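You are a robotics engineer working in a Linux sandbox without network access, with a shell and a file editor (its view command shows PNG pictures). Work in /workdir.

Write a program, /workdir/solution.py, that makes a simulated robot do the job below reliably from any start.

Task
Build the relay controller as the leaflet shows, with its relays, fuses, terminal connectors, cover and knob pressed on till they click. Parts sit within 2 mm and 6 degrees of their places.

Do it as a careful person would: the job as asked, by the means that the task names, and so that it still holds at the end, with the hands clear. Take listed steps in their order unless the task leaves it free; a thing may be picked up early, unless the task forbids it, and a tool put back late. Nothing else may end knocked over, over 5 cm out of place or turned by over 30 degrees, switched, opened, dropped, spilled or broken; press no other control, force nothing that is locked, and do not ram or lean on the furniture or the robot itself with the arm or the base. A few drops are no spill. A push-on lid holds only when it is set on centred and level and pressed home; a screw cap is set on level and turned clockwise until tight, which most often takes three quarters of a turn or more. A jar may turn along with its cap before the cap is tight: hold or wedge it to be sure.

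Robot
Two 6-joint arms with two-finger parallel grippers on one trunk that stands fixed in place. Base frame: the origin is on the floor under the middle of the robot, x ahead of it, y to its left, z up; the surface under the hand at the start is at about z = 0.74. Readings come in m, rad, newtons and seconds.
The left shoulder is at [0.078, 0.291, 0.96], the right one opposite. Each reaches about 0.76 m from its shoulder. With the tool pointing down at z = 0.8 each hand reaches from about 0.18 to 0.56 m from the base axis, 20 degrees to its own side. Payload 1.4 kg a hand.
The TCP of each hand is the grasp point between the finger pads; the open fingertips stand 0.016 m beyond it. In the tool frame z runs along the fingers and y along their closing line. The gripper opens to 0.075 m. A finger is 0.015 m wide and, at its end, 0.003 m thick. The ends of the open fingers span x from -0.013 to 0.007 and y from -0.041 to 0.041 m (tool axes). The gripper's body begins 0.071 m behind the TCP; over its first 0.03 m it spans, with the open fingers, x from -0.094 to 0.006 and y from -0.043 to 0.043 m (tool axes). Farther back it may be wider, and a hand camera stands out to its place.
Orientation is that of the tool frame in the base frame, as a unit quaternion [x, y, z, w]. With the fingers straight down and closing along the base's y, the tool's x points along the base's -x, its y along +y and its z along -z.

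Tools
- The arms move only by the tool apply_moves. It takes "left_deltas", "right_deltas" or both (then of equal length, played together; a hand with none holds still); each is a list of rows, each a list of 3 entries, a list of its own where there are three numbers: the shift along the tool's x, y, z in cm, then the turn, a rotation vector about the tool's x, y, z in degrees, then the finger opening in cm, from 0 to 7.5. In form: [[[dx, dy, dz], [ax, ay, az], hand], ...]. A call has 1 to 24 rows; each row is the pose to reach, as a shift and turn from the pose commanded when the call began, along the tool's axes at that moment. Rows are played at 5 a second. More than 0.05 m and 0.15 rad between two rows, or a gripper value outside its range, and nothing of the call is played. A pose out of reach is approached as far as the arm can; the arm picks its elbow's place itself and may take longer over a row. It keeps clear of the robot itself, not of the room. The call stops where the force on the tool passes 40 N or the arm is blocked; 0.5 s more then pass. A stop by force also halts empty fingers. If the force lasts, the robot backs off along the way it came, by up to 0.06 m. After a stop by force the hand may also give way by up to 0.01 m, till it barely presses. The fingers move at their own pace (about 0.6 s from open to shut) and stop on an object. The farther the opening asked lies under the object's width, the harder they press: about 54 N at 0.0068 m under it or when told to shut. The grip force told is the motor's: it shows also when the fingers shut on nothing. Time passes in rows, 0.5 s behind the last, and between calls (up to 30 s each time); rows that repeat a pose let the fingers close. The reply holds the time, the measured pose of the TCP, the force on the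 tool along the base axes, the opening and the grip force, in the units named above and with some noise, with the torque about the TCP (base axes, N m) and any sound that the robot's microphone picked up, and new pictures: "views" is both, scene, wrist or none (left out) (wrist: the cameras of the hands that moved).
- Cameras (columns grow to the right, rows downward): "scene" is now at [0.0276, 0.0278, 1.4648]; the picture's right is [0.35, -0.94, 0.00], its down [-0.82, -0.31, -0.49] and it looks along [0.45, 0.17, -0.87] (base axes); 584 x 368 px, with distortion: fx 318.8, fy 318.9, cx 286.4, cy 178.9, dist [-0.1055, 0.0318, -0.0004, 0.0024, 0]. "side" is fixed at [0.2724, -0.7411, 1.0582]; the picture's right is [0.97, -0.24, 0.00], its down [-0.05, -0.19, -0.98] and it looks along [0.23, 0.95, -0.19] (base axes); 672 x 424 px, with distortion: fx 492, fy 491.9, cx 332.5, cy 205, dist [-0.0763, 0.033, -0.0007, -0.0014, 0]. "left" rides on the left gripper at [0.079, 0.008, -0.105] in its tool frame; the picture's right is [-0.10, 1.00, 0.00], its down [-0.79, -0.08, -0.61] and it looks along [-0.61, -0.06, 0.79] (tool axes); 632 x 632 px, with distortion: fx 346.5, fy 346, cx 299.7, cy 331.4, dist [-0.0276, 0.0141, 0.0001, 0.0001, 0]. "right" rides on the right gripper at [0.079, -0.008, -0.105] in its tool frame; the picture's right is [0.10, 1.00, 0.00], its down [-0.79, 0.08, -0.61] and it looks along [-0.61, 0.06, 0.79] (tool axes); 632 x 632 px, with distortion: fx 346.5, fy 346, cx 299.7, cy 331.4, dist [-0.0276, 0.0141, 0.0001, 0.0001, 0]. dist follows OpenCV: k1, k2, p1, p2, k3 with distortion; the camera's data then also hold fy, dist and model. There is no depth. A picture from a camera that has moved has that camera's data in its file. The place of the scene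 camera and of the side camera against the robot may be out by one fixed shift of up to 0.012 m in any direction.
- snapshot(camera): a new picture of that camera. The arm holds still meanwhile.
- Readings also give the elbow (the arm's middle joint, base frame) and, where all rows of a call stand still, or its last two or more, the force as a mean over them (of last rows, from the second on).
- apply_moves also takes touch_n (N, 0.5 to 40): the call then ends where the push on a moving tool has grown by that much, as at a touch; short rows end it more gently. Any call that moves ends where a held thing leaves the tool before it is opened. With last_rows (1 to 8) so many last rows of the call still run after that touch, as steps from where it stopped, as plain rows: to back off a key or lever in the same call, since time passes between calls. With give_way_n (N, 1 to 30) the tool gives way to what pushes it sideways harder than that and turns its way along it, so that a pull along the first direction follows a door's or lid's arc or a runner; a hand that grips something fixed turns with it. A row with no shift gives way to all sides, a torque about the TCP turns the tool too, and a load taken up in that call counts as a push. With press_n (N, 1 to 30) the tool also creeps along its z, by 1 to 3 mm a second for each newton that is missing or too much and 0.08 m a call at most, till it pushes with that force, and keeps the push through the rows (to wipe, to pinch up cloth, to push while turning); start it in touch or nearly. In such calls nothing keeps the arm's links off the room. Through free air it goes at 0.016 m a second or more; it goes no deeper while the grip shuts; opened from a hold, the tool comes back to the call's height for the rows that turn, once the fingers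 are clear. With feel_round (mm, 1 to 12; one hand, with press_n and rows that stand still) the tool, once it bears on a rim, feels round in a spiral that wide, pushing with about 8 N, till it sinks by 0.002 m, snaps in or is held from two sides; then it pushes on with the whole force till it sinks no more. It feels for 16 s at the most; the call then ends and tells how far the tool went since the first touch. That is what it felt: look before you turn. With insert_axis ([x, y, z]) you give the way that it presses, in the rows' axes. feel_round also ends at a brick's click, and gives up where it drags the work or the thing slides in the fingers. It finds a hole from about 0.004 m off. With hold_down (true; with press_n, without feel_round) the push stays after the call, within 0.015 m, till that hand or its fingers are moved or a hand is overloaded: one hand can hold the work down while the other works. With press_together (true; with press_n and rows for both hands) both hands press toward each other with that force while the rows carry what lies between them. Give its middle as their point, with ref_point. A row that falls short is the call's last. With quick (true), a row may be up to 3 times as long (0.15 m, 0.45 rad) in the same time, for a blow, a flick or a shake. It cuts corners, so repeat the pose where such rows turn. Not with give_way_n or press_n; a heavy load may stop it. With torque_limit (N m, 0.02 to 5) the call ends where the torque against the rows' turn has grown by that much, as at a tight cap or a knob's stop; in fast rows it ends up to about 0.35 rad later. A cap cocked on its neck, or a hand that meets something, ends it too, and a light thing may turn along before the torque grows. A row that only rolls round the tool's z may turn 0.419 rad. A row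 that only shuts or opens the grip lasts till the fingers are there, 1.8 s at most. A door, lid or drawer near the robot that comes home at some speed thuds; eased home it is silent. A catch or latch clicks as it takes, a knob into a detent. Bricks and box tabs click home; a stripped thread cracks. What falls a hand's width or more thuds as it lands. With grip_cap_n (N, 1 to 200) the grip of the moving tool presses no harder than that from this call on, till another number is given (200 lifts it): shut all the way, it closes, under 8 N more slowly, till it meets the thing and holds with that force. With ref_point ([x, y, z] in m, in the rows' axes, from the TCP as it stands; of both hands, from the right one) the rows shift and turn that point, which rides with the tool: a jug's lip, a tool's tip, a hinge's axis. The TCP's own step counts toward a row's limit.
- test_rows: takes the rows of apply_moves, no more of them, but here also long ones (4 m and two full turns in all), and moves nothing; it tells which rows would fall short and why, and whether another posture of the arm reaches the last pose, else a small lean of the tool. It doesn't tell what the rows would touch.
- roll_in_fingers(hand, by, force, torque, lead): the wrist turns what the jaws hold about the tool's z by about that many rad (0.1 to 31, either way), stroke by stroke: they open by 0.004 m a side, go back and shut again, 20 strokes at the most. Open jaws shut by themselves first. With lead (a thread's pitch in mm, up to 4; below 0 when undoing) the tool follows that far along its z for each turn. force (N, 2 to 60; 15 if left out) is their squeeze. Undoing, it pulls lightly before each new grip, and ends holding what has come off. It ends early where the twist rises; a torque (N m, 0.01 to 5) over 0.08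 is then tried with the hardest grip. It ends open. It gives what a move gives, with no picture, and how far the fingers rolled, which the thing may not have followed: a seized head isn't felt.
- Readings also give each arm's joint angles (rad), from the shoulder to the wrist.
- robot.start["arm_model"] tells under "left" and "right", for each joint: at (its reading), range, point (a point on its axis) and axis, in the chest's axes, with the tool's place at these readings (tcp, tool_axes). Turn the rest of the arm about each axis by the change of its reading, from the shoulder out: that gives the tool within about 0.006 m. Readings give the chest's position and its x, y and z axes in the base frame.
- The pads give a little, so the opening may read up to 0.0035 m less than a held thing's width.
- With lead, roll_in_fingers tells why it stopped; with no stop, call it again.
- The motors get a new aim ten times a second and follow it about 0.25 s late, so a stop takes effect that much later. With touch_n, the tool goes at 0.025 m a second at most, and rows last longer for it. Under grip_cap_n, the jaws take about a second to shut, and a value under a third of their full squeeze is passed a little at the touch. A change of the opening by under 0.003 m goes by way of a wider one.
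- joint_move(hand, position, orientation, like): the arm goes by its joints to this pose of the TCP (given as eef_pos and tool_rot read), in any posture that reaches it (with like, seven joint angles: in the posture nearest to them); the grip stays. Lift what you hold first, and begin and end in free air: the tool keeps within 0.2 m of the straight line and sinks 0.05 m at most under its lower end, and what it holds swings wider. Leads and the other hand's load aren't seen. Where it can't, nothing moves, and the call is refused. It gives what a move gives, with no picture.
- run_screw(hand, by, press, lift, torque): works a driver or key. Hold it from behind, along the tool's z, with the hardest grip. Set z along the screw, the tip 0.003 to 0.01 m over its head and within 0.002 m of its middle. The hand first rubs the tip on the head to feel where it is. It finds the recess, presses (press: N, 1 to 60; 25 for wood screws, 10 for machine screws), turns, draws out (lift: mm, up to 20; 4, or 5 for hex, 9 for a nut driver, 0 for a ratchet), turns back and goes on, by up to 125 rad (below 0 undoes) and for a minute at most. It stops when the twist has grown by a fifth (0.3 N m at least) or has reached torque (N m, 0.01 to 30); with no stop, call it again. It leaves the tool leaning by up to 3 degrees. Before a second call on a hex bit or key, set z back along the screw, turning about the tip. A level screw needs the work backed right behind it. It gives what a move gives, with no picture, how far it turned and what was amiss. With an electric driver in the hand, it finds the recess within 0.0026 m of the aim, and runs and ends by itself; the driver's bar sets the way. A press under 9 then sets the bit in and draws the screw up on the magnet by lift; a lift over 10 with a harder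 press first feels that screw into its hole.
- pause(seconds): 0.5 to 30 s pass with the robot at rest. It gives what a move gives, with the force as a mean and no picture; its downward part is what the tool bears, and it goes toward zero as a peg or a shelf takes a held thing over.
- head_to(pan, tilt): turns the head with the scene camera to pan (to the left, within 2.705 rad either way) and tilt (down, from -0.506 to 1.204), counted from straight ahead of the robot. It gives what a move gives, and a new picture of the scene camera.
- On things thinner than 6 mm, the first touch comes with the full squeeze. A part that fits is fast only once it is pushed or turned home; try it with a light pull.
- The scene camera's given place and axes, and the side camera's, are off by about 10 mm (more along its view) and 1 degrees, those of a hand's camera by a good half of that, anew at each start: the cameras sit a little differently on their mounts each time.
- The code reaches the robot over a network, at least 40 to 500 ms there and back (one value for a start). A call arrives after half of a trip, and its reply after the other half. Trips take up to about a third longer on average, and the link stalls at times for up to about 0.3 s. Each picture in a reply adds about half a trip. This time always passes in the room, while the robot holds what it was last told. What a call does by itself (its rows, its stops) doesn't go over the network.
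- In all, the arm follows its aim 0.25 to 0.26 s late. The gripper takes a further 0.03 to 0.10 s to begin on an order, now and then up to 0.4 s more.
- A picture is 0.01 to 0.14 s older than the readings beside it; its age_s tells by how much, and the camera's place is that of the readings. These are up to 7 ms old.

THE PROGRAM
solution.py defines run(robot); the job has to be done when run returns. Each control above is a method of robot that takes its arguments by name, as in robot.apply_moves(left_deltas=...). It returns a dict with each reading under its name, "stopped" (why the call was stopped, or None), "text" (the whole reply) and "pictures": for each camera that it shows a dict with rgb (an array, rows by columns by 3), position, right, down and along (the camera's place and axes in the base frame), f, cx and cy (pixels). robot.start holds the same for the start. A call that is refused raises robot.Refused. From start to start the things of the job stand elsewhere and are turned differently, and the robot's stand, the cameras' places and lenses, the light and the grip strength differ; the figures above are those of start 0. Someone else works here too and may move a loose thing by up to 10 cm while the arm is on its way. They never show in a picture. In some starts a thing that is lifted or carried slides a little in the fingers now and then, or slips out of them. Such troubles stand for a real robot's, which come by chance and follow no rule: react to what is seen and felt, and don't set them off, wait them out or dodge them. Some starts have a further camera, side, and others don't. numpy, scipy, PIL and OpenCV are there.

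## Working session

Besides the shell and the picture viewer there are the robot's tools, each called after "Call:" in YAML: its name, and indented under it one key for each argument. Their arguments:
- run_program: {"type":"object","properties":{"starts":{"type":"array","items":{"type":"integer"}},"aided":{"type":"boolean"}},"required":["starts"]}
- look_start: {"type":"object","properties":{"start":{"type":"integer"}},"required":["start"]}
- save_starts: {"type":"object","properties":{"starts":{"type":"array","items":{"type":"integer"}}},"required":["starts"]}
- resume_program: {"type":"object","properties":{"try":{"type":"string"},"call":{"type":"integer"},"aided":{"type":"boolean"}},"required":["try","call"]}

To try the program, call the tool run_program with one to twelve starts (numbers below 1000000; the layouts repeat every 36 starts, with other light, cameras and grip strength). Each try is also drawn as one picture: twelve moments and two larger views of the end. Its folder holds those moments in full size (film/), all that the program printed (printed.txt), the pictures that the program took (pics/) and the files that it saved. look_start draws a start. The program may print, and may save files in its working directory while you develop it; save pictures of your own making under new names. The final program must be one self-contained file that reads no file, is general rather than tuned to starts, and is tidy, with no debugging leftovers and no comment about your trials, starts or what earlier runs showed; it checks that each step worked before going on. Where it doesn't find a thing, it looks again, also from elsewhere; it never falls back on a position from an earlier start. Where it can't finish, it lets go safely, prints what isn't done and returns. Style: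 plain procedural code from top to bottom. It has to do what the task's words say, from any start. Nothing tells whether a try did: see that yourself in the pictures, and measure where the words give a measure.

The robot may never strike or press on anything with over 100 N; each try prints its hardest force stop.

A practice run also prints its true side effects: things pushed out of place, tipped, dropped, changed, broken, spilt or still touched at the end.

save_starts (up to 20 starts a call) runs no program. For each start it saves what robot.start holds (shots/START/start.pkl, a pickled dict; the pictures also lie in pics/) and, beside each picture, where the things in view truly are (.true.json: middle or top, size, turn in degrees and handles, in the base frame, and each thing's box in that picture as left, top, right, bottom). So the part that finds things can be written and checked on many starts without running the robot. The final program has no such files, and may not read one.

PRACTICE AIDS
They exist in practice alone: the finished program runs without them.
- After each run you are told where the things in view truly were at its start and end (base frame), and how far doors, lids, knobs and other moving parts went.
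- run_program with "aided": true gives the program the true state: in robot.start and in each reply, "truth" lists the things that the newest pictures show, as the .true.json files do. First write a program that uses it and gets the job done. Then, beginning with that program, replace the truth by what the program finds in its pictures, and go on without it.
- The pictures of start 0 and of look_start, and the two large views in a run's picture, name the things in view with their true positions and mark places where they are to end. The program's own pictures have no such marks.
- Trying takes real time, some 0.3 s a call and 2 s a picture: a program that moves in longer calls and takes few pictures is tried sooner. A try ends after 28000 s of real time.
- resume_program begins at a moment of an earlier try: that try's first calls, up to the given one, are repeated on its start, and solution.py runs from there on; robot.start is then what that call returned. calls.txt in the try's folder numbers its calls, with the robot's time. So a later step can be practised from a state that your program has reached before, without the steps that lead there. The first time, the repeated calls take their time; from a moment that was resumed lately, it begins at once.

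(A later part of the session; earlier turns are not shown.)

View /workdir/v.png

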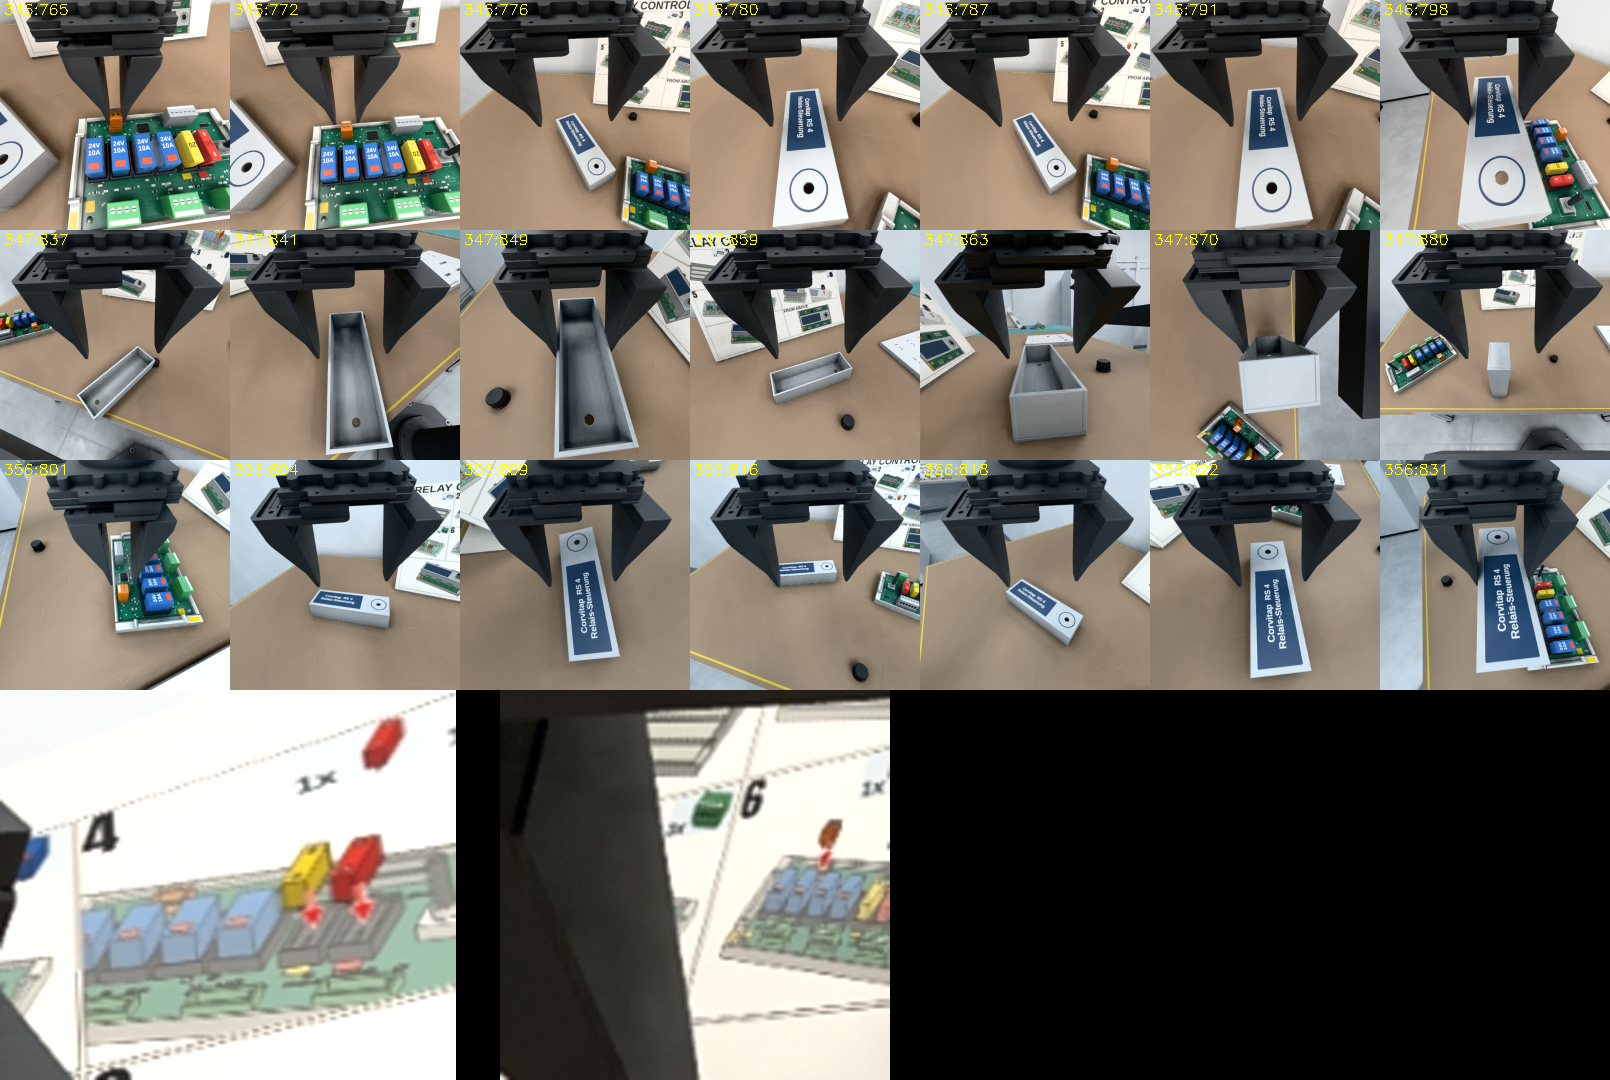

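```bash
cd /workdir && python - <<'E'
import cv2,glob,numpy as np
def tile(f,s=260):
    im=cv2.imread(f)
    if 'scene' not in f: im=im[::-1,::-1].copy()
    im=cv2.resize(im,(s,s*im.shape[0]//im.shape[1]),interpolation=cv2.INTER_AREA);c=np.zeros((s,s,3),np.uint8);c[:im.shape[0]]=im
    cv2.putText(c,f.split('/')[-1].split('_')[0],(3,14),0,.5,(0,255,255),1);return c
fs=sorted(glob.glob('runs/059_start347/pics/*.png'),key=lambda f:int(f.split('/')[-1].split('_')[0]))
fs=[f for f in fs if int(f.split('/')[-1].split('_')[0])<=837][-6:]
cv2.imwrite('v.png',np.hstack([tile(f) for f in fs]))
E
cmp solution.py final_059.py && cmp solution.py runs/059_start345/solution.py && echo "solution.py = tried version"
```

```text
solution.py = tried version
```

View /workdir/v.png

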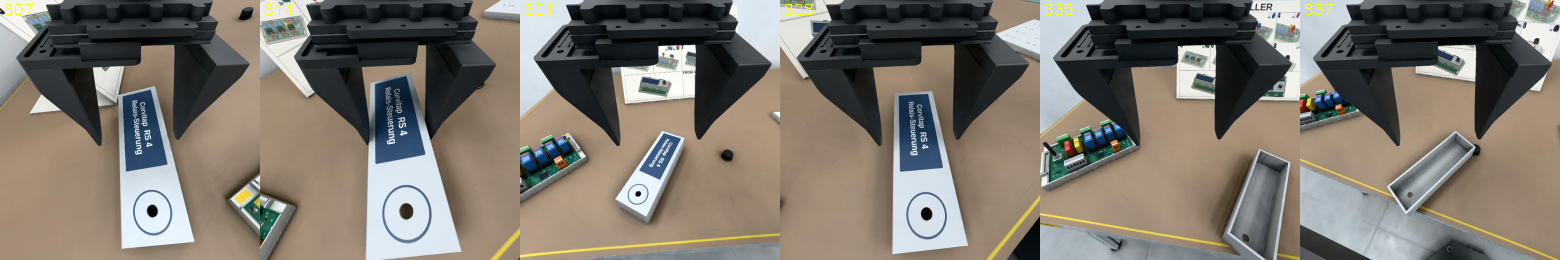

